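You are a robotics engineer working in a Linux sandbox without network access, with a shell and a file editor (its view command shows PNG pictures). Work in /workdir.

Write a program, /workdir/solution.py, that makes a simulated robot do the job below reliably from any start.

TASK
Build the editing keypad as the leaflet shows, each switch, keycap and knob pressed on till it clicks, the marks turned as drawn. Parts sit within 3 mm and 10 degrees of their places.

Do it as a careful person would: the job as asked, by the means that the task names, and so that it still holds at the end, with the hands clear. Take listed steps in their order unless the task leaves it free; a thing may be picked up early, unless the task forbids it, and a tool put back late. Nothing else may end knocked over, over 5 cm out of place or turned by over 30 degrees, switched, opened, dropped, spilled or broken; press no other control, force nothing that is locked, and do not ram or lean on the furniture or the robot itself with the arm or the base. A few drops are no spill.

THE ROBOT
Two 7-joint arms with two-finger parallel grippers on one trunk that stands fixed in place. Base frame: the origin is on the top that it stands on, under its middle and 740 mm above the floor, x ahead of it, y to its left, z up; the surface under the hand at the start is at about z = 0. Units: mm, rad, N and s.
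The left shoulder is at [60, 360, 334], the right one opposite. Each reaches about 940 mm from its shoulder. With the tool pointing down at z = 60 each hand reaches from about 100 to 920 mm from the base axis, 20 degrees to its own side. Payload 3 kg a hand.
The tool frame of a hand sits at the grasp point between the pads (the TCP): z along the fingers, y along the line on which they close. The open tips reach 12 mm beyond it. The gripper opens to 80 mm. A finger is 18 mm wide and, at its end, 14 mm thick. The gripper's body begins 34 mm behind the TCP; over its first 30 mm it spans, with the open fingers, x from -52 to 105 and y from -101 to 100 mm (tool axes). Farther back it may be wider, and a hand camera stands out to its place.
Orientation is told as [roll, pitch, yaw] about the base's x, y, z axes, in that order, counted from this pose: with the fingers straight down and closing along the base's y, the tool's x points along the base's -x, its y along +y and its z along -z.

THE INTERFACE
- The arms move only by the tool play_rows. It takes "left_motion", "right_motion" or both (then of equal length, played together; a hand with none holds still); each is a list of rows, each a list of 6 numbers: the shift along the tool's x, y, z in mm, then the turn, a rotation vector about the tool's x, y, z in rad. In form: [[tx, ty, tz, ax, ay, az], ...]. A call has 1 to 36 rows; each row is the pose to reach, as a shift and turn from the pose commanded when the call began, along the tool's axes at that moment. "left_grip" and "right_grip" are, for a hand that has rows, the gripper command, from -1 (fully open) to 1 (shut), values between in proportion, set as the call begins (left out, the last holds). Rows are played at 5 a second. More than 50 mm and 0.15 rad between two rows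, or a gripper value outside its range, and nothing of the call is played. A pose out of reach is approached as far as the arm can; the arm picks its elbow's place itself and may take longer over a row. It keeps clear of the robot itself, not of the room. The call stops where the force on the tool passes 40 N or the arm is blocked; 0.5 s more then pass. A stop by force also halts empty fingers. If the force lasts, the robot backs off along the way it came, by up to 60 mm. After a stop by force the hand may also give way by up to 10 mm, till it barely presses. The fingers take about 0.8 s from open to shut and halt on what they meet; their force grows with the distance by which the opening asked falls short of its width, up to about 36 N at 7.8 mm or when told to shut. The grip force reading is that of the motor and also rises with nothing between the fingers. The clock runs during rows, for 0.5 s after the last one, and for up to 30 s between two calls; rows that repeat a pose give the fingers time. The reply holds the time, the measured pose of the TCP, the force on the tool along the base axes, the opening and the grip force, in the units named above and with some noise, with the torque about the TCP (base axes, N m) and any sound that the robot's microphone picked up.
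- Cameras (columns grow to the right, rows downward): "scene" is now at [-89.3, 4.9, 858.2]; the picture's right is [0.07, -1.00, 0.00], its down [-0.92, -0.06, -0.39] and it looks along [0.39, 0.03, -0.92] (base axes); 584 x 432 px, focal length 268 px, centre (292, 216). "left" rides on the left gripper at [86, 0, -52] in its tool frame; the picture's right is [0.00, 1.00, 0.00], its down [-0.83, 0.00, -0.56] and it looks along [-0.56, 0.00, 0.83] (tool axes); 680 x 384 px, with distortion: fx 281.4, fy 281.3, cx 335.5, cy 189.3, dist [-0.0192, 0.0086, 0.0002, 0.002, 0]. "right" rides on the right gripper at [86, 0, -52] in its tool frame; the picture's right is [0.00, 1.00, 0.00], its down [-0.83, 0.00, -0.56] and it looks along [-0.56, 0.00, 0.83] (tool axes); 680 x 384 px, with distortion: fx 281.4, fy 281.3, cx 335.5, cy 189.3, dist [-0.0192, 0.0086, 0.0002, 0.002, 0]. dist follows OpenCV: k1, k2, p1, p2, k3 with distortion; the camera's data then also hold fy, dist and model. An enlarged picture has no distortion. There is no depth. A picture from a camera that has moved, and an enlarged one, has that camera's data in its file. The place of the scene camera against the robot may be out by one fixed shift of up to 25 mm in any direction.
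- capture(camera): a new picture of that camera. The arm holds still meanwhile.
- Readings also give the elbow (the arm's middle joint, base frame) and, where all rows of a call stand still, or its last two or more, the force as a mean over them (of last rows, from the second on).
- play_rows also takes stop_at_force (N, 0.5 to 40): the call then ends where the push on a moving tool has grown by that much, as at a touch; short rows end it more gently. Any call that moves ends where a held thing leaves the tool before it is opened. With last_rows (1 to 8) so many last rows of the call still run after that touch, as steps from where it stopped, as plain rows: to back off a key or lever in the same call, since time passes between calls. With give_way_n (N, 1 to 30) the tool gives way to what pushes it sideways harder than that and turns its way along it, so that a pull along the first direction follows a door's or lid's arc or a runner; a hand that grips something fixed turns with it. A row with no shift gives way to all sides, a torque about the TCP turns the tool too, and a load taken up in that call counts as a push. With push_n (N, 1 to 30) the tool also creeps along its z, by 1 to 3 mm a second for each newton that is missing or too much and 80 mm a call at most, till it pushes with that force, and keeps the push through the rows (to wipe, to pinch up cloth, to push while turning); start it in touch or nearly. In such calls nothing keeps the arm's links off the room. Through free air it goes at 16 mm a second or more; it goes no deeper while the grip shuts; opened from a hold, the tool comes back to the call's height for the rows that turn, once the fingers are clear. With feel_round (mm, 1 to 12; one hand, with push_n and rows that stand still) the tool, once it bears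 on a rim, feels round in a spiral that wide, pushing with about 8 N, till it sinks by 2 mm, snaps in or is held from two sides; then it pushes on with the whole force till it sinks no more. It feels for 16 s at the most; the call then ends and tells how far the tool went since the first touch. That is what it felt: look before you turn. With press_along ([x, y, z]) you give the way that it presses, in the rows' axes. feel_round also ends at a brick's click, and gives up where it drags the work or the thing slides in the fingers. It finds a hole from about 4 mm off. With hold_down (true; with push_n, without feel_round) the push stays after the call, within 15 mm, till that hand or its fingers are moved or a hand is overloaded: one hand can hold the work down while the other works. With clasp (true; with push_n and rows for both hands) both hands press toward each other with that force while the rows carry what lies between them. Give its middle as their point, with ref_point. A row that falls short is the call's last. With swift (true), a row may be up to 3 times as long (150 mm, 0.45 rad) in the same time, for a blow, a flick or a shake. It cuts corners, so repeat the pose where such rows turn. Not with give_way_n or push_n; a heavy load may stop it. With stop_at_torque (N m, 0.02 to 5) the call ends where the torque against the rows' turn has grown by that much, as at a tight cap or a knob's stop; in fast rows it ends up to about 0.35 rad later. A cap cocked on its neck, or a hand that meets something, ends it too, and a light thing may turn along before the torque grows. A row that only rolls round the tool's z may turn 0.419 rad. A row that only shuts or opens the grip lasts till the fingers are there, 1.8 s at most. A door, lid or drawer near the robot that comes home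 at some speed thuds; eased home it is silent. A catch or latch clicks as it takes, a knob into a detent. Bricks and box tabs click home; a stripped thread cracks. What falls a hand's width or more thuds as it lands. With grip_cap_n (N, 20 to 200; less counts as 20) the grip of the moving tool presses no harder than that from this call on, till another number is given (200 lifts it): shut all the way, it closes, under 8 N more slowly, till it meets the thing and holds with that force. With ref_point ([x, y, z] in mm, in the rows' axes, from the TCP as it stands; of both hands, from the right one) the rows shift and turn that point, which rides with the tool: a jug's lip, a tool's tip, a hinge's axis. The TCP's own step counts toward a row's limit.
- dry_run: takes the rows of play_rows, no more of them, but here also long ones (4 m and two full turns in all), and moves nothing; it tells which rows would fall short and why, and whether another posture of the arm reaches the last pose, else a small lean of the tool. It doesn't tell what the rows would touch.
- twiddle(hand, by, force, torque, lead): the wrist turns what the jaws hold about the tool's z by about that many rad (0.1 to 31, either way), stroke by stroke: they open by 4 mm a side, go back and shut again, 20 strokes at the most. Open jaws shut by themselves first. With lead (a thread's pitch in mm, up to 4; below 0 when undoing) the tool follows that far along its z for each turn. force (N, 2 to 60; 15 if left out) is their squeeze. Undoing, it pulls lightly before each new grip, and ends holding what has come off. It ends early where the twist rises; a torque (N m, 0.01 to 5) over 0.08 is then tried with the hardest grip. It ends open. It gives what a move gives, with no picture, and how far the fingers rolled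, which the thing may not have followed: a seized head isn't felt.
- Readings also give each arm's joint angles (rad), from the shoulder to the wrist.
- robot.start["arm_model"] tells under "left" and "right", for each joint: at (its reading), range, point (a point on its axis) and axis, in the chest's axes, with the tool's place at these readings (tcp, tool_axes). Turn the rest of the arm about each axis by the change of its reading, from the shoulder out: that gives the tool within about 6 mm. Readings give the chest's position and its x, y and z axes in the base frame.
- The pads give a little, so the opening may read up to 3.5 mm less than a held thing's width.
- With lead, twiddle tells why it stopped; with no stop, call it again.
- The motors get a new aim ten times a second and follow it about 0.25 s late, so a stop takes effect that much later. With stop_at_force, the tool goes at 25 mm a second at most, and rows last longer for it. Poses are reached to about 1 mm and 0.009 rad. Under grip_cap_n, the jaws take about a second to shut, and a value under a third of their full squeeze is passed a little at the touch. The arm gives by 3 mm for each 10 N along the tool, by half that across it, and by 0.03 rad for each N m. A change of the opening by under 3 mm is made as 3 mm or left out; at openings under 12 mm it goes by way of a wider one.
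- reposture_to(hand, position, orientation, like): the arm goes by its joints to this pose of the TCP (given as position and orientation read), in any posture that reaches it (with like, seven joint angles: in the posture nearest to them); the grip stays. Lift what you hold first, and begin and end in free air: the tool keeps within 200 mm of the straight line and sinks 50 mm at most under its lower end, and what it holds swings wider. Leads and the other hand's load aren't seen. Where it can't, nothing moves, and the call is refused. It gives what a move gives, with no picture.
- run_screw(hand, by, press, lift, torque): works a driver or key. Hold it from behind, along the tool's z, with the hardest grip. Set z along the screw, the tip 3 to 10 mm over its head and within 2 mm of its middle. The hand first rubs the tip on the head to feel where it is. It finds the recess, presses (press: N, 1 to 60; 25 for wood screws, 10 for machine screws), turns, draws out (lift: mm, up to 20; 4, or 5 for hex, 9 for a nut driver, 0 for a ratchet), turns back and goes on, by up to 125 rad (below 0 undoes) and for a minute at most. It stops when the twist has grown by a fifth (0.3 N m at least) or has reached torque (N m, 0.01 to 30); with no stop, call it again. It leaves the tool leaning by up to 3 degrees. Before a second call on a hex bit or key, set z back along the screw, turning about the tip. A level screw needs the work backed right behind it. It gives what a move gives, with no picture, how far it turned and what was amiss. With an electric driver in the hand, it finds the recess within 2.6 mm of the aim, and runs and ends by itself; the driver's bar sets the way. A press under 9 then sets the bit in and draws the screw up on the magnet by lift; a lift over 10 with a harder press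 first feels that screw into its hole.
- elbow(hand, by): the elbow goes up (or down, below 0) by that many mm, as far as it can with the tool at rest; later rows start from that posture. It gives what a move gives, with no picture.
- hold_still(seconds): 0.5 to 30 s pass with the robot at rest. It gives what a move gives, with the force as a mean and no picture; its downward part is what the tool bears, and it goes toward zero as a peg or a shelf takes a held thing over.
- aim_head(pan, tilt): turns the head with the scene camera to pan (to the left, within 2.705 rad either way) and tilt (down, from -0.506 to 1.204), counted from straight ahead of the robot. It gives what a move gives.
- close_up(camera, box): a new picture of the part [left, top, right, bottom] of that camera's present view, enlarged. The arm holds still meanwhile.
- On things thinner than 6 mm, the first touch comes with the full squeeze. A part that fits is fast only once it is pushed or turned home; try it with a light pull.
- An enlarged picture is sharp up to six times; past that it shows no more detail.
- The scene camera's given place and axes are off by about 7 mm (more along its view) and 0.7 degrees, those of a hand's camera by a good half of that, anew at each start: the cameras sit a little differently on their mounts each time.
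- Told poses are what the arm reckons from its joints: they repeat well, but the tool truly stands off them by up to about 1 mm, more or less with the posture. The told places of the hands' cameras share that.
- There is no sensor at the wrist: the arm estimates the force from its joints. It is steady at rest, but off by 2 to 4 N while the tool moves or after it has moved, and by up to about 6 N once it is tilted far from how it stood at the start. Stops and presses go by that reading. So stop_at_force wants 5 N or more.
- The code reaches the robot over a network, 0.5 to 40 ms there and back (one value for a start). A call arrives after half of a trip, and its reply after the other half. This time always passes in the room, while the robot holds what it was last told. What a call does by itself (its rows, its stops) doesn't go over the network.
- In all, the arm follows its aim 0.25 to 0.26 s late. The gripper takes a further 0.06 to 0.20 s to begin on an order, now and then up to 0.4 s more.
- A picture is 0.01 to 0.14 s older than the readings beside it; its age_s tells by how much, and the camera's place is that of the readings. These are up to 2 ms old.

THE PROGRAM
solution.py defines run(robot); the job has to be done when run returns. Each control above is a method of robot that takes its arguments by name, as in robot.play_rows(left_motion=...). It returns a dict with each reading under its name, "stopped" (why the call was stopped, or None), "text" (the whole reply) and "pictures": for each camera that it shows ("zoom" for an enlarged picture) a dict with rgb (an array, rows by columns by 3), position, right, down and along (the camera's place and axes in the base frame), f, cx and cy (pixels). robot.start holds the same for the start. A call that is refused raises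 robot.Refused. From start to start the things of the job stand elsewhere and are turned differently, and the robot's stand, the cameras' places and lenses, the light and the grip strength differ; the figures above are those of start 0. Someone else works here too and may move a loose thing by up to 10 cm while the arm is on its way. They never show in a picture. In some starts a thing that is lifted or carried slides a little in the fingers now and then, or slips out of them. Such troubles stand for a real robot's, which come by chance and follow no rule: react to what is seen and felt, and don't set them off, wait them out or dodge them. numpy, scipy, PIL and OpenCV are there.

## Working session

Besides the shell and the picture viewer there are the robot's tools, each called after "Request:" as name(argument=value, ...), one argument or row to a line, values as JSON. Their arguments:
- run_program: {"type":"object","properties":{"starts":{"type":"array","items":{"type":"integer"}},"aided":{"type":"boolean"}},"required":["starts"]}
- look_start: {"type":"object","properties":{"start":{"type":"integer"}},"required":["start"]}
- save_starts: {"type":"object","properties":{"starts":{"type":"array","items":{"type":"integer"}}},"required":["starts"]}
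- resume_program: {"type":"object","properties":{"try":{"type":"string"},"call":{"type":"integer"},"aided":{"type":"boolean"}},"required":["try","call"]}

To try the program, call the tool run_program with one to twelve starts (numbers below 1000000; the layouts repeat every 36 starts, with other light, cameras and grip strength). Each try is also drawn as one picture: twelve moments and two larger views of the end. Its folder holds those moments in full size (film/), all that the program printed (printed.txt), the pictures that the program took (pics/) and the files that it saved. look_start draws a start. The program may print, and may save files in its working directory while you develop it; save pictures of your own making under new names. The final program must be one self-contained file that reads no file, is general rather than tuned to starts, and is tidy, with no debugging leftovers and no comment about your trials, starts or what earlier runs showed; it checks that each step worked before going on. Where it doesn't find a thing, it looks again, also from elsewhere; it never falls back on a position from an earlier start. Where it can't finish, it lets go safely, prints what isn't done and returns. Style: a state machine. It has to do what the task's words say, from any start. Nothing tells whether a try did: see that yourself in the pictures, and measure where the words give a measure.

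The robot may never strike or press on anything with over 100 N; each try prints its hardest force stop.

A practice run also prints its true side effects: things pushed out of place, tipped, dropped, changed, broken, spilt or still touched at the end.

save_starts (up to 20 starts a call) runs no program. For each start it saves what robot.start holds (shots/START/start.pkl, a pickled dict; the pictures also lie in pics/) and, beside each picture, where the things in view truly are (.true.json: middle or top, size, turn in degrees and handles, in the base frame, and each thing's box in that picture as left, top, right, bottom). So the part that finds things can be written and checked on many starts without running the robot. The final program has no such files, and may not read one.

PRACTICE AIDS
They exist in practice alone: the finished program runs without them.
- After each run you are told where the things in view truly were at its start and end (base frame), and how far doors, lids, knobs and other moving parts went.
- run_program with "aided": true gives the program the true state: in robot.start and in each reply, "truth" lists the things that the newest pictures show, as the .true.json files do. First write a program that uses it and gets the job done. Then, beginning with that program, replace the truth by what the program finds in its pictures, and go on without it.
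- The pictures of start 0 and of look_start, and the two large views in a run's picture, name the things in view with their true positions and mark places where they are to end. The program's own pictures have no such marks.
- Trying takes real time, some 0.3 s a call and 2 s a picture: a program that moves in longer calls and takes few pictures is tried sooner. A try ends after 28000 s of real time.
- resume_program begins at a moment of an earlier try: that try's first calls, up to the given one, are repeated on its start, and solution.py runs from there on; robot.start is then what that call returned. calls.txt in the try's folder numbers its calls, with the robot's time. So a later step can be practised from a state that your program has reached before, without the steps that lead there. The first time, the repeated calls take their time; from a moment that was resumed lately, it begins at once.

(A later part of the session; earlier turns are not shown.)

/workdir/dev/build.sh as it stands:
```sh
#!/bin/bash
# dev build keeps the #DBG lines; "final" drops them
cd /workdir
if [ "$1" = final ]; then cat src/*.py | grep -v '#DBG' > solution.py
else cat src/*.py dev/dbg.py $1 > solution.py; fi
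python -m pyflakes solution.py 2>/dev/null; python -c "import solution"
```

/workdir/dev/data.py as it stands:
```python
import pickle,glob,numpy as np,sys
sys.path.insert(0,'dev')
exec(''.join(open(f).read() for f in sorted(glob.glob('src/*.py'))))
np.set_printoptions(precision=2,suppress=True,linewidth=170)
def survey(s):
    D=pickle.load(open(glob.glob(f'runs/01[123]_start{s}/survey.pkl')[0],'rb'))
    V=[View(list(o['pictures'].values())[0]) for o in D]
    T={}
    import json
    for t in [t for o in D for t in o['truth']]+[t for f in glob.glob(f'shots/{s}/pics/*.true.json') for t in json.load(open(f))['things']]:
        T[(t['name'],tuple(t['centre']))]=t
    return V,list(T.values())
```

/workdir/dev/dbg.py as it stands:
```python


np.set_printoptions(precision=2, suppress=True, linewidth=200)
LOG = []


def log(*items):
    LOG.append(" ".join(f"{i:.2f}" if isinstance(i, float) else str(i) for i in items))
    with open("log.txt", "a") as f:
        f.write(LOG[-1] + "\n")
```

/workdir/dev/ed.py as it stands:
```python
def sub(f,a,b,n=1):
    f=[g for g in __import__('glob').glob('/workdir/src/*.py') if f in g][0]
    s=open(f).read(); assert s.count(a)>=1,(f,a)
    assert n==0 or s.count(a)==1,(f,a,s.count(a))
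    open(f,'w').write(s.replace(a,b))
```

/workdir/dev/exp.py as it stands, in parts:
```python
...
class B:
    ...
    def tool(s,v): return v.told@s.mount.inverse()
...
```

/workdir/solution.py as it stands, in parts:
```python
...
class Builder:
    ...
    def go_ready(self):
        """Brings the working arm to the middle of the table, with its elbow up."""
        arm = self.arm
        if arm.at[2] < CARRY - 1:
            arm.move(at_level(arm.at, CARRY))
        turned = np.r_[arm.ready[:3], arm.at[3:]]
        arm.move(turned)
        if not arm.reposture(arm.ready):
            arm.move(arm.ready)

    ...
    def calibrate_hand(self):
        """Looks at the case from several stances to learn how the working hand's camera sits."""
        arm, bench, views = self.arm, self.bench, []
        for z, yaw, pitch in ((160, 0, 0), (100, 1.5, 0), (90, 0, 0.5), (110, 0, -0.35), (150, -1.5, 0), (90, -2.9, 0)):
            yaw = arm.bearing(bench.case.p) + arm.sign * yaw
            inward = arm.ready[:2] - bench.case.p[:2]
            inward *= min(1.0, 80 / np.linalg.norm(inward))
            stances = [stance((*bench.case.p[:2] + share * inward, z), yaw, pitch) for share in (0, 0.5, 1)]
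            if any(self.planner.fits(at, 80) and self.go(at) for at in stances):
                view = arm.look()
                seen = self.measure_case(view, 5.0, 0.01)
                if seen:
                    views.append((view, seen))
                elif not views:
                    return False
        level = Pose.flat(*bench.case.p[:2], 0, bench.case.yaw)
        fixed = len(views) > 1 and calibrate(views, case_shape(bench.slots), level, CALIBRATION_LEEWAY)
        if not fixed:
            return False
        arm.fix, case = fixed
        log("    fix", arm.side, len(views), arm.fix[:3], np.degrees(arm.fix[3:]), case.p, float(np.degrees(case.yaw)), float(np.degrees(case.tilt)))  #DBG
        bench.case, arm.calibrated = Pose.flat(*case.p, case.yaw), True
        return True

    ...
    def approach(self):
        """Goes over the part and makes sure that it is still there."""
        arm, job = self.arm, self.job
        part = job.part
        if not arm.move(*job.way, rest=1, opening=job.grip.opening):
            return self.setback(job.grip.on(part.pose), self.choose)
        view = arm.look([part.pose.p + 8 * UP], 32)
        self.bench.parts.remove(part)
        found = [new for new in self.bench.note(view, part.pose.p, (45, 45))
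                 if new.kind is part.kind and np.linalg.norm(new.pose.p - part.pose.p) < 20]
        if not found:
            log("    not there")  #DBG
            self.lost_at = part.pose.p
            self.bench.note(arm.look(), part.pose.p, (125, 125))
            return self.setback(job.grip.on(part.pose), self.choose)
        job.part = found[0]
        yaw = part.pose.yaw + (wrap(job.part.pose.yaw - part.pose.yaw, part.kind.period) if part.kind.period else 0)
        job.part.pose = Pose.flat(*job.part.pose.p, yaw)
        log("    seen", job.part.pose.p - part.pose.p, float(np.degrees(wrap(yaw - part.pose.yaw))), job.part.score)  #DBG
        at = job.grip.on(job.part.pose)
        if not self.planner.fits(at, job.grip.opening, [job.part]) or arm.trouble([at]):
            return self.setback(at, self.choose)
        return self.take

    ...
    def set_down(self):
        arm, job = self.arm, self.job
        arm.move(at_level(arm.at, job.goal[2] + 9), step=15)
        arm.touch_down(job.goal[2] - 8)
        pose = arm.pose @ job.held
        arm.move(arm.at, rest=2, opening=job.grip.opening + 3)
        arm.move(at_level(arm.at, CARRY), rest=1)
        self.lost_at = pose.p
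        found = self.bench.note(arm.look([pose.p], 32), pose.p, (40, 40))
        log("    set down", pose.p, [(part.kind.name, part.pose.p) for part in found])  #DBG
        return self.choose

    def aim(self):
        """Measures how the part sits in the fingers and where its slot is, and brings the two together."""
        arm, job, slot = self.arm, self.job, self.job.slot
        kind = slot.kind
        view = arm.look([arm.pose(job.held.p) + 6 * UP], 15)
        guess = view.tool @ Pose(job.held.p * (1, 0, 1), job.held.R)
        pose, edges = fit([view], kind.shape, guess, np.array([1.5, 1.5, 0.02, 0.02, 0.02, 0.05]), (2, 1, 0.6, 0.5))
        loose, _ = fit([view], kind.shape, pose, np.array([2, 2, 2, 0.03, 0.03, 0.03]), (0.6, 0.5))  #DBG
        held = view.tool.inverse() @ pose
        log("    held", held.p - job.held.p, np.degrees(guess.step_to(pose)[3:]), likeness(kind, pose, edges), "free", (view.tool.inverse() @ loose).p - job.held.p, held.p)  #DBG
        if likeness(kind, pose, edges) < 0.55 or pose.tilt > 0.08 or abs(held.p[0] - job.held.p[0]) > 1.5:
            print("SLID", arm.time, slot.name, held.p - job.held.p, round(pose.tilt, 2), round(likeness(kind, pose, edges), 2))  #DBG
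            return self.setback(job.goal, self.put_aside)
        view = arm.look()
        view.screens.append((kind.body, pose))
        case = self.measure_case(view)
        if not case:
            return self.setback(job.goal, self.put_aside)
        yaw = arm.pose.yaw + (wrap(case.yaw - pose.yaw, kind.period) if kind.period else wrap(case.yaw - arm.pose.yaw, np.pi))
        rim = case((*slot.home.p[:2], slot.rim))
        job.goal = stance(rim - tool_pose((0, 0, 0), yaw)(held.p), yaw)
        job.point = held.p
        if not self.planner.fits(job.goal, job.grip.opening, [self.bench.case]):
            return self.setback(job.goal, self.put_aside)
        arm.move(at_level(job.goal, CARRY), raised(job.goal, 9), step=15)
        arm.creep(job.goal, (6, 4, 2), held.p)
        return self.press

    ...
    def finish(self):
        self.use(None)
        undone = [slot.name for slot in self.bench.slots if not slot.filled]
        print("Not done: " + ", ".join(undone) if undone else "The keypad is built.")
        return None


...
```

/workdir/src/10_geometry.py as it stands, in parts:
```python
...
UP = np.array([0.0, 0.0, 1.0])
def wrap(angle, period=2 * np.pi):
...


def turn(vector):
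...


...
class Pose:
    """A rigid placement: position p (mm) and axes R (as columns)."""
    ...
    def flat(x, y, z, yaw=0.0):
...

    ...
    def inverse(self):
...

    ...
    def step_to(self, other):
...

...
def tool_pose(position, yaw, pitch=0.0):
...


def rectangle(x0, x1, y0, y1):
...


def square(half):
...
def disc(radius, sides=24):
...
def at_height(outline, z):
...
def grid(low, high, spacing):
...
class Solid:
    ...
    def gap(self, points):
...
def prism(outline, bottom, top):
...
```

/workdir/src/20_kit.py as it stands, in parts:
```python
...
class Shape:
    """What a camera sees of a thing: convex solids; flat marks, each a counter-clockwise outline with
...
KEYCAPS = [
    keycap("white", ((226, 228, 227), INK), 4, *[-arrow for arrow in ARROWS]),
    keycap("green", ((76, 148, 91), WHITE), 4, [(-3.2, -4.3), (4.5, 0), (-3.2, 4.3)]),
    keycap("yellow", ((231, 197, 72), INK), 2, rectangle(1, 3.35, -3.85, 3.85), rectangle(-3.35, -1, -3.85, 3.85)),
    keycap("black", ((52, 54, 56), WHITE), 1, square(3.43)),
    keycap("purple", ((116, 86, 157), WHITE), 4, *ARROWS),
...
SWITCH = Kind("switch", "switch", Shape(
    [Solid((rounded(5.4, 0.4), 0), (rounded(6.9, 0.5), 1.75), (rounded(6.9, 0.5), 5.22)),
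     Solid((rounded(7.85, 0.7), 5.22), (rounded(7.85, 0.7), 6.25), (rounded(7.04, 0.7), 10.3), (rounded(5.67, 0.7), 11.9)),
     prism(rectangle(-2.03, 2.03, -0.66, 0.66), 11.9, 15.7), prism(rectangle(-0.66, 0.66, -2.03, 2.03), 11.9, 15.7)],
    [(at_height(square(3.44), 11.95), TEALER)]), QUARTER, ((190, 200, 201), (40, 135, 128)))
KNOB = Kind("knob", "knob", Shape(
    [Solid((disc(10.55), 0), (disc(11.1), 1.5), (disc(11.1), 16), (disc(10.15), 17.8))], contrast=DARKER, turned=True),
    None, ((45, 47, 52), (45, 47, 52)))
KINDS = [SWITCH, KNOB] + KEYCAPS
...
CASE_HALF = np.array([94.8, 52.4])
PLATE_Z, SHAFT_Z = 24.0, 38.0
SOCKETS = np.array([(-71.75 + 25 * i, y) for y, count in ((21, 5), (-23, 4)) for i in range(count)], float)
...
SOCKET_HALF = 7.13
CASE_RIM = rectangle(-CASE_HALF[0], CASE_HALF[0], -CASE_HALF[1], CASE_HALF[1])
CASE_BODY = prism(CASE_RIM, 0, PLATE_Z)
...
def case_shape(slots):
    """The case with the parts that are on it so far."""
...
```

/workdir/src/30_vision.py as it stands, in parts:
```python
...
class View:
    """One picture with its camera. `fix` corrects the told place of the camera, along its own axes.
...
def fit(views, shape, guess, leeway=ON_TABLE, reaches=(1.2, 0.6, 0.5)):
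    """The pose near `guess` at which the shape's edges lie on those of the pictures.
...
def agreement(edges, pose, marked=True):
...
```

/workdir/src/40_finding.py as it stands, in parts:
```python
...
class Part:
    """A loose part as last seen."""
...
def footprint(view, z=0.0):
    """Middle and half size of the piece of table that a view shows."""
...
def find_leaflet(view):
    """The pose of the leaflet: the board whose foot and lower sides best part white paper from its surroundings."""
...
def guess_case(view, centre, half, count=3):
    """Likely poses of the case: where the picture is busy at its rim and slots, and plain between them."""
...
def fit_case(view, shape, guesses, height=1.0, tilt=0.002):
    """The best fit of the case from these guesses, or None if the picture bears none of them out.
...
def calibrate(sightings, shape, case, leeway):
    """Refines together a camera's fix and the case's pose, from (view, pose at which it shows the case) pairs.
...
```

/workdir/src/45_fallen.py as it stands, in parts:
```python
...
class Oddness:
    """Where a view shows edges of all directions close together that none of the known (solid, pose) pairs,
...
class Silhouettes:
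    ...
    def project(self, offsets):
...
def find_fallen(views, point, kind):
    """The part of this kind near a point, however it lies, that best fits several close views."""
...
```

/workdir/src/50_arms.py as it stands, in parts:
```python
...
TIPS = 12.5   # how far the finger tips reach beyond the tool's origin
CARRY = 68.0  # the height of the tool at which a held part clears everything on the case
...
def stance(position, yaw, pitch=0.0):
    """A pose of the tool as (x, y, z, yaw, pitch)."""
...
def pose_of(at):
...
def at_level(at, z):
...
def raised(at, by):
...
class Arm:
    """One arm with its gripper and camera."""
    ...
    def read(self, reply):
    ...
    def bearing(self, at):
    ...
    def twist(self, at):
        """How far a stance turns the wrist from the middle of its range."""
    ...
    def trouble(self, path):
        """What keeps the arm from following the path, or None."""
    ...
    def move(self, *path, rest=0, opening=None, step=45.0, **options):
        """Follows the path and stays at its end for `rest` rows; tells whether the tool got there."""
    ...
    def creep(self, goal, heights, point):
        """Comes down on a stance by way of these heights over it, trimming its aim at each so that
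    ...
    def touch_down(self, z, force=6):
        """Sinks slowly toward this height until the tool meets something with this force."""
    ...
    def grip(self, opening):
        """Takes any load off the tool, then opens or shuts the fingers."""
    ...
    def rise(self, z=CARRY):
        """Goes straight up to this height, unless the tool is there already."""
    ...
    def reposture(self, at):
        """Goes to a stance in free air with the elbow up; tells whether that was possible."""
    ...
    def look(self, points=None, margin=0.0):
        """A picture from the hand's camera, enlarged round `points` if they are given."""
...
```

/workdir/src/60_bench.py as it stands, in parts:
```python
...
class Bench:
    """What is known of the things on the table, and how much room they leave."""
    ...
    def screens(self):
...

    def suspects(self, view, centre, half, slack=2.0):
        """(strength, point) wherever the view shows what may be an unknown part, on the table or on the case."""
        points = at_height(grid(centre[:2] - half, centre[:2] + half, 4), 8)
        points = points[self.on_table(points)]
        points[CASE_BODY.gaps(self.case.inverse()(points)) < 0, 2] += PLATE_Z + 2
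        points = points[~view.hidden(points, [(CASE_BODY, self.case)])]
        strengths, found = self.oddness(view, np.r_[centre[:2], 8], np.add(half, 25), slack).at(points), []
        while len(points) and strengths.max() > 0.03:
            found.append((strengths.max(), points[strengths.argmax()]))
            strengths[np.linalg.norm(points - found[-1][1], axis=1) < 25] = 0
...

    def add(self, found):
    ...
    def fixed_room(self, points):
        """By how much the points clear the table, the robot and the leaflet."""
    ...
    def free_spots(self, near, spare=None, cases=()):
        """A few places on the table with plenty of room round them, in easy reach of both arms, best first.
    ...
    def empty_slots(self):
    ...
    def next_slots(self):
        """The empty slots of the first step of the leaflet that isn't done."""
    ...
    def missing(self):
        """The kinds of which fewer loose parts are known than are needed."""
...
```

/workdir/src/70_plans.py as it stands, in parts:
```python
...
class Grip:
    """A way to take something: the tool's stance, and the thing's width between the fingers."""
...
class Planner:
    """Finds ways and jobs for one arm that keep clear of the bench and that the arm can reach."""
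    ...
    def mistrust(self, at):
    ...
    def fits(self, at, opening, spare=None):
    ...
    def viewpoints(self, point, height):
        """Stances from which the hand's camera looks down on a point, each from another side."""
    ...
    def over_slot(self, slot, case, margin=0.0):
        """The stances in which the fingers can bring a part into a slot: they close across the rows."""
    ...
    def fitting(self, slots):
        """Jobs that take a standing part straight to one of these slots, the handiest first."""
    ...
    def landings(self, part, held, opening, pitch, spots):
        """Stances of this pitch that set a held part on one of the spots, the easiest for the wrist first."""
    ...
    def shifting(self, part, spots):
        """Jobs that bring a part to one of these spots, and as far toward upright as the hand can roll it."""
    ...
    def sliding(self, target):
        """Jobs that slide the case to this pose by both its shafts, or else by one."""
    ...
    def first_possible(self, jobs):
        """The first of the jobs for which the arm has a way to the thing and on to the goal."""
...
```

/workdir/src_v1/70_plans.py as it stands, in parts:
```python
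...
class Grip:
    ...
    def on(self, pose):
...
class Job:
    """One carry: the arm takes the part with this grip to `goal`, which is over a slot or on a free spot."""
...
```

```bash
cd /workdir && cat > src/75_crew.py <<'E'


# ---------------------------------------------------------------- looking round

HAND_LEEWAY = np.array([4, 4, 4, 0.01, 0.01, 0.01, 10, 10, 1.0, 0.002, 0.002, 0.05])
SCENE_LEEWAY = np.array([20, 20, 20, 0.012, 0.012, 0.012, 0.01, 0.01, 0.01, 1e-5, 1e-5, 1e-5])
HIDDEN_ZONE = np.array([220.0, 400.0, 0.0])  # the left shoulder stands between this and the scene camera


class Crew:
    """The two arms, of which one works while the other is parked, and the looks that they take at the bench."""

    def __init__(self, robot):
        self.robot = robot
        self.arms = [Arm(robot, "left"), Arm(robot, "right")]
        self.bench = Bench([arm.shoulder for arm in self.arms])
        self.planners = {arm: Planner(arm, self.bench) for arm in self.arms}
        self.arm, self.scene_fix = None, np.zeros(6)

    @property
    def planner(self):
        return self.planners[self.arm]

    def arms_for(self, point):
        """The working arm first; without one, the arm that is nearer to the point."""
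        return sorted(self.arms, key=lambda arm: (arm is not self.arm, np.linalg.norm(arm.shoulder - point[:2])))

    def go(self, goal, **options):
        """Brings the working arm over a stance; tells whether it got there."""
        way = self.planner.way(goal)
        return bool(way) and self.arm.move(*way, rest=1, **options)

    def go_ready(self):
        """Brings the working arm to the middle of the table, with its elbow up."""
        arm = self.arm
        arm.rise()
        arm.move(np.r_[arm.ready[:3], arm.at[3:]])
        if not arm.reposture(arm.ready):
            arm.move(arm.ready)

    def use(self, arm):
        """Parks the working arm and brings in this one, or none; tells whether there is one fit for work."""
        if self.arm and (arm is not self.arm or arm.slouches):
            self.go_ready()
        if arm is not self.arm:
            if self.arm:
                self.arm.reposture(self.arm.park)
            self.arm = arm
            if arm:
                arm.reposture(arm.ready)
        return bool(arm) and (arm.calibrated or self.calibrate_hand() or self.calibrate_hand())

    def scene(self, box=None):
        if box is None:
            return View(self.robot.capture(camera="scene")["pictures"]["scene"], self.scene_fix)
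        return View(self.robot.close_up(camera="scene", box=box)["pictures"]["zoom"], self.scene_fix)

    def views_of(self, point, height, margin, count):
        """Up to `count` pictures of `margin` mm round a point, from different sides and this high over it."""
        for arm in self.arms_for(point):
            for at in self.planners[arm].viewpoints(point, point[2] + height):
                if count and self.use(arm) and self.go(at, opening=80):
                    count -= 1
                    yield arm.look([point], margin)

    def measure_case(self, view, height=1.0, tilt=0.002):
        """Finds the case in a picture, where it was or else anywhere near; returns the pose at which it shows."""
        shape, case = case_shape(self.bench.slots), self.bench.case
        found = (fit_case(view, shape, [case], height, tilt)
                 or fit_case(view, shape, guess_case(view, case.p, (110, 110)), height, tilt))
        if found:
            log("    case", found.p, float(np.degrees(found.yaw)), found.p - case.p)  #DBG
            self.bench.case = Pose.flat(*found.p, found.yaw)
        return found

    def look_at_case(self):
        return any(self.measure_case(view) for view in self.views_of(self.bench.case.p, 150, 200, 3))

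    def calibrate_hand(self):
        """Looks at the case from several stances to learn how the working hand's camera sits."""
        arm, bench, sightings = self.arm, self.bench, []
        for z, yaw, pitch in ((160, 0, 0), (100, 1.5, 0), (90, 0, 0.5), (110, 0, -0.35), (150, -1.5, 0), (90, -2.9, 0)):
            yaw = arm.bearing(bench.case.p) + arm.sign * yaw
            inward = arm.ready[:2] - bench.case.p[:2]
            inward *= min(1.0, 80 / np.linalg.norm(inward))
            stances = [stance((*bench.case.p[:2] + share * inward, z), yaw, pitch) for share in (0, 0.5, 1)]
            if any(self.planner.fits(at, 80) and self.go(at) for at in stances):
                view = arm.look()
                seen = self.measure_case(view, 5.0, 0.01)
                sightings += [(view, seen)] if seen else []
        level = Pose.flat(*bench.case.p[:2], 0, bench.case.yaw)
        fixed = len(sightings) > 2 and calibrate(sightings, case_shape(bench.slots), level, HAND_LEEWAY)
        if fixed:
            arm.fix, case = fixed
            log("    fix", arm.side, len(sightings), arm.fix[:3], np.degrees(arm.fix[3:]), case.p, float(np.degrees(case.yaw)), float(np.degrees(case.tilt)))  #DBG
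            level, arm.calibrated = Pose.flat(*case.p, case.yaw), True
        bench.case = level
        return arm.calibrated

    def scan_table(self):
        """Goes over the table piece by piece with the scene camera, taking in the standing parts.
        Returns the places where others may lie."""
        self.use(None)
        bench, whole, size = self.bench, self.scene(), np.array([104, 77])
        self.measure_case(self.scene(zoom_box(whole, bench.case(at_height(CASE_RIM, PLATE_Z)), 60)))
        corners = whole.project(at_height(rectangle(-30, 600, -460, 600), 0))
        low, high = np.maximum(corners.min(0), 0), np.minimum(corners.max(0), whole.size)
        views = [self.scene([int(value) for value in (*corner, *corner + size)])
                 for corner in grid(low, high - size, size - 12)]
        for view in views:
            bench.note(view, *footprint(view))
        log("    parts", [(part.kind.name[:5], *map(int, part.pose.p[:2])) for part in bench.parts], [kind.name for kind in bench.missing()])  #DBG
        return [suspect for view in views for suspect in bench.suspects(view, *footprint(view), 4.0)]

    def scan_round(self, point, height, half, count):
        """Like scan_table, round one point and with the hands' cameras."""
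        suspects = []
        for view in self.views_of(point, height, half, count):
            self.bench.note(view, point, (half, half))
            if not self.bench.missing():
                return []
            suspects += self.bench.suspects(view, point, (half, half))
        return suspects

    def scans(self, lost_at):
        """The suspects of one scan after another, the most promising scans first."""
        yield self.scan_round(lost_at, 135, 140, 1)
        self.look_at_case()
        yield self.scan_round(self.bench.case((0, 0, PLATE_Z)), 100, 120, 3)
        yield self.scan_table()
        spots = at_height(grid((40, -380), (480, 520), 150), 0)
        for spot in [HIDDEN_ZONE] + sorted(spots, key=lambda spot: np.linalg.norm(spot - lost_at)):
            yield self.scan_round(spot, 135, 120, 1)

    def examine(self, point):
        """Looks closely at a suspect place and takes in what lies there; tells whether that was a missing part."""
        bench, lack, views, odd = self.bench, len(self.bench.missing()), [], []
        near = point + grid((-21, -21, -15), (21, 21, 21), 3)
        for view in self.views_of(point, 85, 38, 3):
            bench.note(view, point, (25, 25))
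            if len(bench.missing()) < lack:
                return True
            odd.append(bench.oddness(view, point, 50, 1.5).at(near))
            log("      odd", odd[-1].max())  #DBG
            view.screens += bench.solids()
            views.append(view)
        if len(views) < 2:
            return False
        centre = near[np.sum(odd, 0).argmax()]
        middles = bench.vacant(centre + grid((-9, -9, -9), (9, 9, 9), 1))
        kinds = {kind.group: kind for kind in bench.missing()}.values() if len(middles) else ()
        parts = [find_fallen(views, centre, middles, kind) for kind in kinds]
        log("      examined", point, centre, [(part.kind.name, part.middle, round(part.bottom, 1), round(np.degrees(np.arccos(part.pose.R[2, 2]))), round(part.score, 2)) for part in parts])  #DBG
        parts = [part for part in parts if part.score > 0.7 and bench.supports(part)]
        if parts:
            bench.add([max(parts, key=lambda part: part.score)])
        return bool(parts)

    def hunt(self, lost_at, faintest):
        """Looks for the missing parts till one turns up; tells whether one did."""
        lack, examined = len(self.bench.missing()), []
        for suspects in self.scans(lost_at):
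            if len(self.bench.missing()) < lack:
                return True
            suspects = sorted(suspects, key=lambda suspect: -suspect[0])
            log("    suspects", [(round(s, 2), *map(int, p)) for s, p in suspects[:6]])  #DBG
            for strength, point in suspects[:5]:
                if strength > faintest and all(np.linalg.norm(point - other) > 18 for other in examined):
                    examined.append(point)
                    if self.examine(point):
                        return True
        return False
E
cat > src/80_builder.py <<'E'


# ---------------------------------------------------------------- the state machine

IN_HAND = np.array([1.5, 1.5, 1.0, 0.015, 0.015, 0.05])
ON_SLOT = np.array([2, 2, 0.05, 1e-5, 1e-5, 0.1])
FAINTEST = (0.15, 0.08, 0.04)  # the weakest suspects that the first and the later searches follow up
PATIENCE = 24  # how many plans in a row may fail to fill a slot


class Builder(Crew):
    """Each state does one step, checks it, and returns the next state."""

    def __init__(self, robot):
        super().__init__(robot)
        self.job, self.lost_at, self.fresh = None, HIDDEN_ZONE, []
        self.plans, self.searches, self.surveys = 0, 0, 0

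    def run(self):
        state = self.clear_view
        while state:
            log(state.__name__, max(arm.time for arm in self.arms))  #DBG
            if max(arm.time for arm in self.arms) > TIME_CAP and state == self.choose: state = self.finish  #DBG
            try:
                state = state()
            except self.robot.Refused as refusal:
                print("The robot refused a call:", refusal)
                state = None if state == self.finish else self.finish
        undone = [slot.name for slot in self.bench.empty_slots()]
        print("Not done: " + ", ".join(undone) if undone else "The keypad is built.")

    def setback(self, at, state):
        self.planner.setbacks.append(at)
        return state

    # ---- getting to know the bench

    def clear_view(self):
        for arm in self.arms:
            arm.move(np.r_[min(arm.at[0], 400), arm.at[1:]])
            arm.reposture(arm.park)
        self.robot.aim_head(pan=0.0, tilt=1.2)
        return self.find_case

    def find_case(self):
        """Finds the case with the scene camera and then with a hand's, and learns from it how both sit."""
        self.use(None)
        self.plans += 1
        bench, whole, shape = self.bench, self.scene(), case_shape(self.bench.slots)
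        bench.leaflet = find_leaflet(whole)
        for guess in guess_case(whole, np.array([280.0, 60.0]), (220, 360)):
            bench.case, box = guess, zoom_box(whole, guess(at_height(CASE_RIM, PLATE_Z)), 15)
            before = fit_case(self.scene(box), shape, [guess], 20.0)
            if (before or self.plans > 1) and self.look_at_case():
                break
        else:
            return self.find_case if self.plans < 4 else self.finish
        self.use(None)
        close = self.scene(box)
        after = before and fit_case(close, shape, [before], 20.0)
        fixed = after and apart(before, after) < 2 and calibrate([(close, after)], shape, bench.case, SCENE_LEEWAY)
        if not fixed or np.linalg.norm(fixed[0][:3]) > 50:
            return self.find_case if self.plans < 4 else self.survey
        self.scene_fix = fixed[0]
        bench.leaflet, bench.leaflet_margin = find_leaflet(self.scene()), 9.0
        log("    scene", self.scene_fix[:3], np.degrees(self.scene_fix[3:]), "leaflet", bench.leaflet.p, float(np.degrees(bench.leaflet.yaw)))  #DBG
        return self.survey

    def survey(self):
        """Looks the whole table over, and forgets what was thought to be out of reach."""
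        self.surveys += 1
        self.scan_table()
        for planner in self.planners.values():
            planner.setbacks.clear()
        return self.choose

    def search(self):
        """Looks for the missing parts. One that turns out to sit in its slot only needs a push."""
        bench, known = self.bench, list(self.bench.parts)
        self.searches = 0 if self.hunt(self.lost_at, FAINTEST[self.searches]) else self.searches + 1
        self.fresh = [part for part in bench.parts if part not in known]
        for part, slot in itertools.product(self.fresh, bench.empty_slots()):
            if bench.sits_in(part, slot):
                bench.parts.remove(part)
                for arm in self.arms_for(part.middle):
                    for goal in self.planners[arm].over_slot(slot, bench.case):
                        if self.use(arm) and self.go(goal):
                            self.job = Job(part, Grip(goal, part.kind.width, 0), goal, slot)
                            return self.push_home
        return self.choose

    # ---- planning

    def case_target(self):
        """Where to slide the case so that a hand gets at each empty slot; None if it is well placed."""
        def in_reach(case, margin):
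            return all(any(planner.over_slot(slot, case, margin) for planner in self.planners.values())
                       for slot in self.bench.empty_slots())

        if in_reach(self.bench.case, 0):
            return None
        return next((case for margin in (20, 5) for case in self.bench.case_places() if in_reach(case, margin)), None)

    def choices(self):
        """What could be done next, the most pressing first, each as a function that gives a planner's jobs."""
        bench, slots = self.bench, self.bench.next_slots()

        def shifts(parts, cases=()):
            return [lambda planner, part=part: planner.shifting(part, bench.free_spots(part, cases)) for part in parts]

        fallen = [part for part in bench.parts if not part.standing]
        yield from shifts(fallen + bench.neighbours(fallen))
        target = self.case_target()
        if target:
            yield from shifts(bench.in_the_way(target), [target]) or [lambda planner: planner.sliding(target)]
        yield lambda planner: planner.fitting(slots)
        wanted = [part for part in bench.parts if part.standing and any(slot.kind is part.kind for slot in slots)]
        yield from shifts(wanted + bench.neighbours(wanted))

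    def choose(self):
        """Picks the next job and the arm for it."""
        bench = self.bench
        self.plans += 1
        if not bench.empty_slots() or self.plans > PATIENCE:
            return self.finish
        if bench.missing() and self.searches < len(FAINTEST) and all(part.standing for part in bench.parts):
            return self.search
        for choice in self.choices():
            for arm in self.arms_for(bench.case.p):
                jobs = list(choice(self.planners[arm]))
                self.job = jobs and self.use(arm) and self.planner.first_possible(jobs)
                if self.job:
                    log("  JOB", arm.side, self.job.part.kind.name if self.job.part else "case", self.job.grip.at, "->", self.job.slot and self.job.slot.name, self.job.goal, len(self.job.way))  #DBG
                    return self.approach if self.job.part else self.slide
        return self.survey if self.surveys < 4 else self.finish

    # ---- moving things

    def close_on(self, grip):
        """Lowers the fingers round a thing and shuts them; tells whether they hold it."""
        arm = self.arm
        if not (arm.move(raised(grip.at, 24), step=15) and arm.creep(grip.at, (10, 0), np.zeros(3))):
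            if arm.pose.p[2] - grip.at[2] > 2:
                return False
            arm.move(at_level(arm.at, arm.pose.p[2] + 0.7))
        arm.grip(0)
        log("    gripped", arm.pose.p[2] - grip.at[2], arm.width)  #DBG
        return arm.holding and 0.65 * grip.width < arm.width < grip.opening - 3

    def release(self, height=CARRY):
        self.arm.grip(self.job.grip.opening)
        self.arm.rise(height)

    def slide(self):
        """Takes the case by its shafts and slides it over the table."""
        arm, job, before = self.arm, self.job, self.bench.case
        there = arm.move(*job.way, rest=1, opening=job.grip.opening) and self.measure_case(arm.look())
        if there and apart(before, self.bench.case) > 3:
            return self.choose
        if there and self.close_on(job.grip):
            arm.move(job.goal, rest=1, step=5, stop_at_force=18)
            self.bench.case = arm.pose @ pose_of(job.grip.at).inverse() @ before
        self.release(90)
        self.look_at_case()
        return self.setback(job.grip.at, self.choose)

    def approach(self):
        """Goes over the part and looks whether it is still there."""
        arm, job, bench, part = self.arm, self.job, self.bench, self.job.part
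        if not arm.move(*job.way, rest=1, opening=job.grip.opening):
            return self.setback(job.grip.at, self.choose)
        found = bench.note(arm.look([part.middle], 32), part.middle, (45, 45)) if part.standing else []
        found = [new for new in found if new.kind is part.kind and np.linalg.norm(new.middle - part.middle) < 14]
        if found:
            log("    seen", found[0].pose.p - part.pose.p, found[0].score)  #DBG
            job.follow(found[0])
        elif part not in self.fresh and part.standing:
            log("    not there")  #DBG
            return self.lose
        if not self.planner.fits(job.grip.at, job.grip.opening, job.part) or arm.trouble([job.grip.at]):
            return self.setback(job.grip.at, self.choose)
        return self.take

    def take(self):
        arm, job = self.arm, self.job
        if not self.close_on(job.grip):
            self.release()
            return self.lose
        job.held = arm.pose.inverse() @ job.part.pose
        job.held.p[1] = (pose_of(job.grip.at).inverse() @ job.part.pose).p[1]  # the fingers centre what they take
        self.bench.forget(job.part)
        return self.carry

    def lose(self):
        """The part isn't where it was thought to be."""
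        self.bench.forget(self.job.part)
        self.lost_at = self.job.part.middle
        return self.setback(self.job.grip.at, self.choose)

    def carry(self):
        arm, job = self.arm, self.job
        if arm.rise(hover(arm.at)[2]) and not self.planner.way(job.goal):
            self.go_ready()
        if arm.stopped or not self.go(job.goal, step=25) or not arm.holding:
            return self.mishap
        return self.aim if job.slot else self.set_down

    def mishap(self):
        """The part has left the fingers, or can't be brought to its goal."""
        arm, job = self.arm, self.job
        arm.move(arm.at, rest=2)
        log("    MISHAP", arm.width, arm.pose.p)  #DBG
        if not arm.holding:
            self.lost_at = arm.pose.p * (1, 1, 0)
            arm.rise(100)
            return self.choose
        self.planner.setbacks.append(job.goal)
        job.slot, job.tries = None, job.tries + 1
        if job.tries > 5:
            job.goal = at_level(arm.at, job.grip.at[2])
            return self.set_down
        goals = self.planner.landings(job.part, job.held, job.grip.opening, 0, self.bench.free_spots(job.part))
        job.goal = next((goal for goal in goals if self.planner.way(goal)), job.grip.at)
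        return self.carry

    def set_down(self):
        """Lowers the part till it touches, lets go and looks how it stands."""
        arm, job = self.arm, self.job
        if arm.creep(job.goal, (6,), np.zeros(3)):
            arm.touch_down(job.goal[2] - 0.3)
        self.lost_at = (arm.pose @ job.held)(job.part.kind.middle)
        self.release()
        self.fresh = self.bench.note(arm.look([self.lost_at], 32), self.lost_at, (40, 40))
        log("    set down", self.lost_at, [(part.kind.name, part.pose.p) for part in self.fresh])  #DBG
        return self.choose

    # ---- fitting a part

    def aim(self):
        """Measures how the part sits in the fingers and where its slot is, and brings the two together."""
        arm, job, slot, kind = self.arm, self.job, self.job.slot, self.job.slot.kind
        view = arm.look([arm.pose(job.held.p) + 6 * UP], 15)
        pose, edges = fit([view], kind.shape, view.tool @ job.held, IN_HAND, (2.5, 1.2, 0.6, 0.5))
        held = view.tool.inverse() @ pose
        log("    held", held.p - job.held.p, np.degrees(job.held.step_to(held)[3:]), agreement(edges, pose, kind is not KNOB), agreement(edges, pose, False), held.p)  #DBG
        if agreement(edges, pose, kind is not KNOB) < 0.6 or pose.tilt > 0.08 or abs(held.p[0]) > 4:
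            return self.mishap
        view = arm.look()
        view.screens.append((kind.body, pose))
        if not (self.measure_case(view) or arm.rise(170) and self.measure_case(arm.look())):
            return self.mishap
        case = self.bench.case
        yaw = arm.pose.yaw + wrap(case.yaw - (pose if kind.period else arm.pose).yaw, kind.period or np.pi)
        job.goal = stance(case((*slot.home.p[:2], slot.rim)) - tool_pose((0, 0, 0), yaw)(held.p), yaw)
        job.tries += 1
        if job.tries > 4 or not self.planner.fits(job.goal, job.grip.opening):
            return self.mishap
        if apart(pose_of(hover(job.goal)), arm.pose) > 15:
            return self.carry
        job.held = held
        if not arm.move(raised(job.goal, 9), step=15):
            return self.mishap
        arm.creep(job.goal, (6, 4, 2), held.p)
        return self.press if arm.holding and arm.pose.p[2] < job.goal[2] + 4 else self.mishap

    def press(self):
        """Sets the part on its slot with a light touch, then pushes it in. The fingers meet the plate before
        a switch is home, so that is only started here."""
        arm, job, slot = self.arm, self.job, self.job.slot
        if slot.kind is SWITCH:
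            depth, force = min(3.0, job.held.p[2] - TIPS - 0.4), 12
        else:
            depth, force = slot.rim - slot.home.p[2] + 1.5, 22

        def entered():
            return arm.clicked or job.goal[2] - arm.pose.p[2] > depth - 0.6

        arm.clicked = False
        arm.touch_down(job.goal[2] - depth - 1.5)
        log("    touch", job.goal[2] - arm.pose.p[2], arm.clicked)  #DBG
        if not entered() and arm.pose.p[2] < job.goal[2] - 0.5:
            arm.touch_down(job.goal[2] - depth - 0.3 * force, force)
            log("    push", job.goal[2] - arm.pose.p[2], arm.clicked, arm.force)  #DBG
        if not entered() and arm.holding:
            arm.move(at_level(arm.at, arm.pose.p[2]), rest=2, push_n=force + 3, feel_round=2.5)
            log("    feel", job.goal[2] - arm.pose.p[2], arm.clicked, arm.force, arm.pose.p[:2] - job.goal[:2])  #DBG
        if not entered():
            job.tries += 1
            return self.aim if arm.rise(hover(job.goal)[2]) and arm.holding else self.mishap
        job.goal[:2], job.tries = arm.pose.p[:2], 0
        self.release(CARRY if arm.clicked else job.goal[2] + slot.kind.top - slot.kind.tips + 2)
        return self.check if arm.clicked else self.push_home

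    def push_home(self):
        """Pushes on top of the part with the shut fingers till it clicks."""
        arm, job, slot = self.arm, self.job, self.job.slot
        home = self.bench.case.p[2] + slot.home.p[2] + slot.kind.top + TIPS
        arm.clicked = False
        arm.move(at_level(job.goal, home + 6), step=15)
        arm.grip(0)
        for force in (22, 32):
            if not arm.clicked:
                arm.touch_down(home - 14, force)
                log("    home", arm.pose.p[2] - home, arm.clicked, arm.force)  #DBG
                level = arm.pose.p[2]
                arm.rise(home + 3)
        arm.move(at_level(arm.at, CARRY + 10), rest=1, opening=job.grip.opening)
        if arm.clicked or level < home + 0.7:
            return self.check
        self.lost_at = self.bench.case(slot.home.p)
        return self.choose

    def check(self):
        """Looks whether the part sits in its slot as the leaflet shows, from other sides too if need be."""
        bench, slot = self.bench, self.job.slot
        shape = Shape([], slot.kind.shape.marks) if slot.kind.shape.marks else slot.kind.shape
        self.lost_at = (bench.case @ slot.home)(slot.kind.middle)
        for view in itertools.chain([self.arm.look([self.lost_at], 20)], self.views_of(self.lost_at, 85, 20, 2)):
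            home = bench.case @ slot.home
            pose, edges = fit([view], shape, home, ON_SLOT, (4, 2, 1, 0.5))
            log("    after", home.step_to(pose)[:3], float(np.degrees(home.step_to(pose)[5])), agreement(edges, pose, slot.kind is not KNOB))  #DBG
            if agreement(edges, pose, slot.kind is not KNOB) > 0.6 and apart(home, pose, 20) < 6:
                slot.filled, self.plans = True, 0
                break
        return self.choose

    def finish(self):
        """Puts down whatever is still held and takes the hands away."""
        arm = self.arm
        if arm and arm.holding and self.job and arm.width < self.job.grip.opening - 3:
            self.go(self.job.grip.at)
            arm.touch_down(self.job.grip.at[2])
            self.release()
        self.use(None)
        return None


def run(robot):
    Builder(robot).run()
E
python - <<'E'
import sys,re; sys.path.insert(0,'/workdir/dev')
from ed import sub
sub('10_','''TOOL_DOWN =''','''def apart(one, other, radius=80.0):
    """How far, at the most, points within `radius` of the origin of a pose lie from those of another."""
    step = one.step_to(other)
    return np.linalg.norm(step[:3]) + radius * np.linalg.norm(step[3:])


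TOOL_DOWN =''')
sub('20_','''CASE_WALLS = [prism(np.vstack([square(0.2) + CASE_RIM[k], square(0.2) + CASE_RIM[k - 1]]), 0, PLATE_Z) for k in range(4)]
CASE_DETAILS = ([]
                + [prism(square(SOCKET_HALF) + spot, PLATE_Z - 0.5, PLATE_Z) for spot in SOCKETS])
''','''CASE_WALLS = [prism(np.vstack([square(0.2) + CASE_RIM[k - end] for end in (0, 1)]), 0, PLATE_Z) for k in range(4)]
CASE_HOLES = [prism(square(SOCKET_HALF) + spot, PLATE_Z - 0.5, PLATE_Z) for spot in SOCKETS]
''')
sub('20_','# What gives the bare case its corners in a picture: its walls and its sockets.\n','')
sub('45_','FAINT','0.12')
sub('45_','''def find_fallen(views, point, kind):
    """The part of this kind near a point, however it lies, that best fits several close views."""
    shape, shifts = kind.blank, grid((-9, -9, -9), (9, 9, 9), 1)
''','''def find_fallen(views, point, middles, kind):
    """The part of this kind, however it lies, that best fits several close views of a point.
    Its middle is at one of `middles`."""
    shape, shifts = kind.blank, middles - point
''')
sub('50_','''def zoom_box(''','''def hover(at):
    """The stance from which the tool comes down on this one."""
    return at_level(at, max(CARRY, min(at[2] + 30, 90), at[2]))


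def zoom_box(''')
sub('50_','''        return self.width > 6
''','''        return self.width > 3

    @property
    def slouches(self):
        """Whether the elbow has drifted so far aside that joints may meet their limits."""
        return max(abs(self.joints[2]), abs(self.joints[4])) > 0.6
''')
sub('70_','''arm, over = self.arm, at_level(goal, max(CARRY, min(goal[2] + 30, 90), goal[2]))''','''arm, over = self.arm, hover(goal)''')
sub('60_','''    def oddness(self, view, centre, half, slack):
''','''    def solids(self):
        """All known things, as (solid, pose) pairs; the case itself comes first."""
        return self.screens() + [(part.kind.body, part.pose) for part in self.parts]

    def vacant(self, points):
        """Those of the points that could be the middle of a part."""
        gaps = [solid.gaps(pose.inverse()(points)) for solid, pose in self.solids()]
        return points[np.min(gaps + [points[:, 2]], 0) > 1.5]

    def supports(self, part):
        """Whether there is something under a part that it can rest on."""
        over_case = CASE_BODY.gap(self.case.inverse()([part.middle * (1, 1, 0) + UP])) < 8
        return -2.5 < part.bottom < (46 if over_case else 3)

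    def sits_in(self, part, slot):
        home = self.case @ slot.home
        return part.kind is slot.kind and part.pose.R[2, 2] > 0.99 and np.linalg.norm(part.pose.p - home.p) < 2.2

    def oddness(self, view, centre, half, slack):
''')
sub('60_','''        known = self.screens()[1:] + [(detail, self.case) for detail in walls + CASE_DETAILS]
        return Oddness(view, centre, half, known + [(part.kind.body, part.pose) for part in self.parts], slack)
''','''        known = self.solids()[1:] + [(detail, self.case) for detail in walls + CASE_HOLES]
        return Oddness(view, centre, half, known, slack)
''')
sub('60_','''    def note(self''','''    def forget(self, part):
        self.parts = [other for other in self.parts if other is not part]

    def note(self''')
sub('60_','''    def free_spots(self, near, spare=None, cases=()):
        """A few places on the table with plenty of room round them, in easy reach of both arms, best first.
''','''    def free_spots(self, spare, cases=()):
        """A few places for a part with plenty of room round them, in easy reach of both arms, best first.
''')
sub('60_','spots - near[:2]','spots - spare.middle[:2]')
sub('60_','''    def in_the_way(''','''    def neighbours(self, parts):
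        return [other for other in self.parts
                if other not in parts and any(np.linalg.norm(other.middle - part.middle) < 45 for part in parts)]

    def case_places(self):
        """Other poses on the table that the case could be slid to, the least different first."""
        steps = grid((-90, -90, -0.45), (90, 90, 0.45), (15, 15, 0.15))
        for x, y, yaw in sorted(steps, key=lambda step: np.linalg.norm(step * (1, 1, 100)))[1:]:
            case = Pose.flat(*self.case.p + (x, y, 0), self.case.yaw + yaw)
            if self.fixed_room(case(at_height(grid(-CASE_HALF, CASE_HALF, 20), PLATE_Z))) > 10:
                yield case

    def in_the_way(''')
sub('60_','''        """The kinds of which fewer loose parts are known than are needed."""
        return [kind for kind in KINDS if sum(part.kind is kind for part in self.parts)
                < sum(slot.kind is kind for slot in self.empty_slots())]
''','''        """The kinds of the parts that are needed and not known, one entry for each such part."""
        needed = collections.Counter(slot.kind for slot in self.empty_slots())
        return list((needed - collections.Counter(part.kind for part in self.parts)).elements())
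''')
sub('70_','''        self.way, self.tries = None, 0
''','''        self.way, self.tries = None, 0

    def follow(self, part):
        """Moves the grip to where a standing part has been seen to be."""
        shift, yaw = part.pose.p - self.part.pose.p, part.pose.yaw - self.part.pose.yaw
        self.grip.at = self.grip.at + np.r_[shift[:2], 0, wrap(yaw, part.kind.period) if part.kind.period else 0, 0]
        self.part = part
''')
sub('70_','''# Ways to lean the hand: its pitch, and by how much it stays short of the part's middle.
LEANS = ((0, 0), (-0.3, 2), (0.35, 2), (0.6, 4), (-0.5, 5), (0.85, 8), (-0.5, 10), (0.85, 13))''','''# Ways to lean the hand: its pitch, and how far it stays from the part's middle, away from its camera.
LEANS = ((0, 0), (0, 4), (0, -4), (-0.3, -2), (0.35, 2), (0.6, 4), (-0.5, -5), (0.85, 8), (-0.5, -10), (0.85, 13))''')
sub('70_','np.sign(pitch) * short * ahead','short * ahead')
sub('70_','0.04 * short','0.04 * abs(short)')
sub('70_','''        sides = [axis for axis in axes[:2] if abs(axis[2]) < 0.72]
    else:
        sides = disc(1)[:12] if abs(axes[2, 2]) > 0.9 else [np.cross(axes[2], UP)]
''','''        sides = [axis for axis in axes if abs(axis[2]) < 0.72]
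    else:
        sides = disc(1)[:12] if abs(axes[2, 2]) > 0.9 else [np.cross(axes[2], UP), axes[2]]
''')
sub('70_','''            axis = pose_of(grip.at).R.T @ part.pose.R[:, 2]
            level = np.arctan2(axis[0], -axis[2])  # the pitch at which the part would stand upright
            pitch = np.clip(level, *PITCHES)
            left = 0 if abs(level - pitch) < 0.1 else abs(level - pitch)
            choices.append((grip.awkwardness + 3 * left + 2 * self.mistrust(grip.at), grip, pitch))
''','''            axis = pose_of(grip.at).R.T @ part.pose.R[:, 2]
            pitch = np.clip(np.arctan2(axis[0], -axis[2]), *PITCHES) if abs(axis[1]) < 0.8 else grip.at[4]
            tilt = np.arccos(np.clip(tool_pose((0, 0, 0), 0, pitch).R[2] @ axis, -1, 1))
            choices.append((grip.awkwardness + 3 * tilt + 2 * self.mistrust(grip.at), grip, pitch))
''')
sub('70_','''                    found.append((abs(self.arm.twist(at)) + 0.7 * rank, at))
''','''                    askew = abs(wrap((tool @ held).yaw - self.bench.case.yaw, part.kind.period or 1e-3)) > 0.8
                    found.append((abs(self.arm.twist(at)) + 0.7 * rank + 2 * askew, at))
''')
sub('70_','''on one of the spots, the easiest for the wrist first."""''','''on one of the spots; best are those that are easy for
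        the wrist and leave the part turned as it is to sit."""''')
E
echo 'TIME_CAP = 1300' >> dev/dbg.py; dev/build.sh
cat > /tmp/k.py <<'E'
exec(open('dev/data.py').read())
def log(*a): pass
import types,time
class A(Arm):
    def __init__(s,side):
        s.side,s.sign=side,1 if side=='left' else -1; s.shoulder=np.array([60,360.*s.sign]); s.aim=tool_pose((330,0,200),0); s.ready=stance((330,0,200),0)
b=Bench([np.array([60,360.]),np.array([60,-360.])]); b.case=Pose.flat(330,160,0,0.3); b.leaflet=Pose.flat(500,100,0); b.leaflet_margin=9
P=Planner(A('left'),b)
for kind,tilt in ((SWITCH,77),(SWITCH,100),(KEYCAPS[0],106),(KEYCAPS[0],180),(KNOB,90),(KNOB,180),(KEYCAPS[0],0)):
  for yaw in (0,1.5,3,4.5):
    R=turn((0,0,yaw))@turn((0,np.radians(tilt),0)); pose=Pose((280,-50,0),R); pose.p[2]-=pose(kind.points)[:,2].min()
    part=Part(kind,pose,1); b.parts=[part]; t=time.time()
    J=list(P.shifting(part,b.free_spots(part))); j=J[0]; end=pose_of(j.goal)@j.held
    tip=pose_of(j.grip.at)((0,0,TIPS))
    print(kind.name[:6],tilt,len(J),'grip',j.grip.at[2:],'tip-mid',pose_of(j.grip.at).inverse()(part.middle),round(j.grip.width,1),'goal',j.goal[2:],'tilt',round(np.degrees(np.arccos(end.R[2,2]))),'bottom',end(kind.points)[:,2].min().round(1),round(time.time()-t,1))
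E
python /tmp/k.py
```

```text
switch 77 1416 grip [16.28  3.14 -0.5 ] tip-mid [-0.2   0.    9.27] 15.7 goal [15.53  5.01  0.84] tilt 0 bottom 1.4 5.5
switch 77 1422 grip [15.6   4.64 -0.3 ] tip-mid [0.78 0.11 7.46] 15.7 goal [15.51  5.01  0.85] tilt 11 bottom 2.4 5.4
switch 77 1426 grip [16.28 -0.14 -0.5 ] tip-mid [0.1  0.19 9.11] 15.7 goal [15.53  5.01  0.84] tilt 0 bottom 1.7 5.4
switch 77 1400 grip [16.01 -1.78  0.85] tip-mid [-1.16 -0.25 10.45] 15.7 goal [16.5   5.01 -0.49] tilt 0 bottom -0.0 5.2
switch 100 1416 grip [16.28  3.14 -0.5 ] tip-mid [ 0.1   0.   10.01] 15.7 goal [15.85  5.01  0.85] tilt 23 bottom 0.0 5.2
switch 100 1418 grip [15.6   4.64 -0.3 ] tip-mid [0.93 0.12 8.24] 15.7 goal [15.51  5.01  0.85] tilt 34 bottom 1.2 5.2
switch 100 1426 grip [16.28 -0.14 -0.5 ] tip-mid [0.41 0.21 9.84] 15.7 goal [15.51  5.01  0.85] tilt 23 bottom 0.0 5.4
switch 100 1400 grip [16.01 -1.78  0.85] tip-mid [-1.68 -0.26 11.05] 15.7 goal [18.21  5.01 -0.5 ] tilt 23 bottom -0.0 5.3
white  106 1408 grip [16.28  3.14 -0.5 ] tip-mid [-0.28  0.    8.94] 18.3 goal [15.51  3.44  0.85] tilt 29 bottom 0.3 5.4
white  106 1446 grip [15.6   4.64 -0.3 ] tip-mid [0.71 0.21 7.14] 18.3 goal [15.51  3.44  0.85] tilt 40 bottom 1.3 5.5
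white  106 1426 grip [16.28 -0.14 -0.5 ] tip-mid [-0.08  0.41  8.83] 18.3 goal [15.51  3.44  0.85] tilt 29 bottom 0.5 5.6
white  106 1396 grip [16.01 -1.78  0.85] tip-mid [-0.87 -0.59 10.28] 18.3 goal [17.73  0.3  -0.5 ] tilt 29 bottom 0.0 5.4
white  180 1392 grip [16.28  3.14 -0.5 ] tip-mid [ 0.97  0.   12.21] 18.3 goal [15.81  3.44  0.85] tilt 103 bottom 0.0 5.4
white  180 1458 grip [16.28  4.64 -0.5 ] tip-mid [ 0.97 -0.   12.21] 18.3 goal [15.81  3.44  0.85] tilt 103 bottom 0.0 5.5
white  180 1428 grip [16.28 -0.14 -0.5 ] tip-mid [ 0.97  0.   12.21] 18.3 goal [15.81  3.44  0.85] tilt 103 bottom 0.0 5.7
white  180 1392 grip [16.28  2.93 -0.5 ] tip-mid [ 0.97 -0.   12.21] 18.3 goal [15.81  5.01  0.85] tilt 103 bottom 0.0 5.3
knob 90 1422 grip [16.28 -3.14 -0.5 ] tip-mid [-1.9   0.    6.95] 22.2 goal [17.01  5.01  0.85] tilt 13 bottom 0.0 5.4
knob 90 1418 grip [15.6  -1.64 -0.3 ] tip-mid [-0.57  0.01  4.89] 22.2 goal [16.08  5.01  0.85] tilt 24 bottom -0.0 5.5
knob 90 1434 grip [16.28 -0.14 -0.5 ] tip-mid [-1.88  0.02  6.93] 22.2 goal [16.98  5.01  0.85] tilt 13 bottom -0.0 5.6
knob 90 1400 grip [16.01  4.5   0.85] tip-mid [ 1.56 -0.02  9.22] 22.2 goal [19.83  5.01 -0.5 ] tilt 13 bottom 0.0 5.4
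knob 180 1214 grip [16.28  2.62 -0.5 ] tip-mid [-0.85  0.    8.88] 22.2 goal [18.88  5.01  0.85] tilt 103 bottom 0.0 4.8
knob 180 1214 grip [16.28  3.4  -0.5 ] tip-mid [-0.85  0.    8.88] 22.1 goal [18.85  5.01  0.85] tilt 103 bottom 0.0 4.7
knob 180 1214 grip [16.28 -0.26 -0.5 ] tip-mid [-0.85 -0.    8.88] 22.0 goal [18.8   5.01  0.85] tilt 103 bottom 0.0 4.7
knob 180 1214 grip [16.28  2.62 -0.5 ] tip-mid [-0.85  0.    8.88] 22.2 goal [18.87  5.01  0.85] tilt 103 bottom 0.0 4.7
white  0 912 grip [13.5  -1.57  0.  ] tip-mid [0.  0.  8.1] 18.3 goal [13.5   5.01  0.  ] tilt 0 bottom 0.0 3.6
white  0 956 grip [13.5   3.07  0.  ] tip-mid [0.  0.  8.1] 18.3 goal [13.5   1.87  0.  ] tilt 0 bottom 0.0 3.7
white  0 936 grip [13.5   4.57  0.  ] tip-mid [0.  0.  8.1] 18.3 goal [13.5   1.87  0.  ] tilt 0 bottom 0.0 3.7
white  0 912 grip [13.5  -0.21  0.  ] tip-mid [0.  0.  8.1] 18.3 goal [13.5   1.87  0.  ] tilt 0 bottom 0.0 3.5
```

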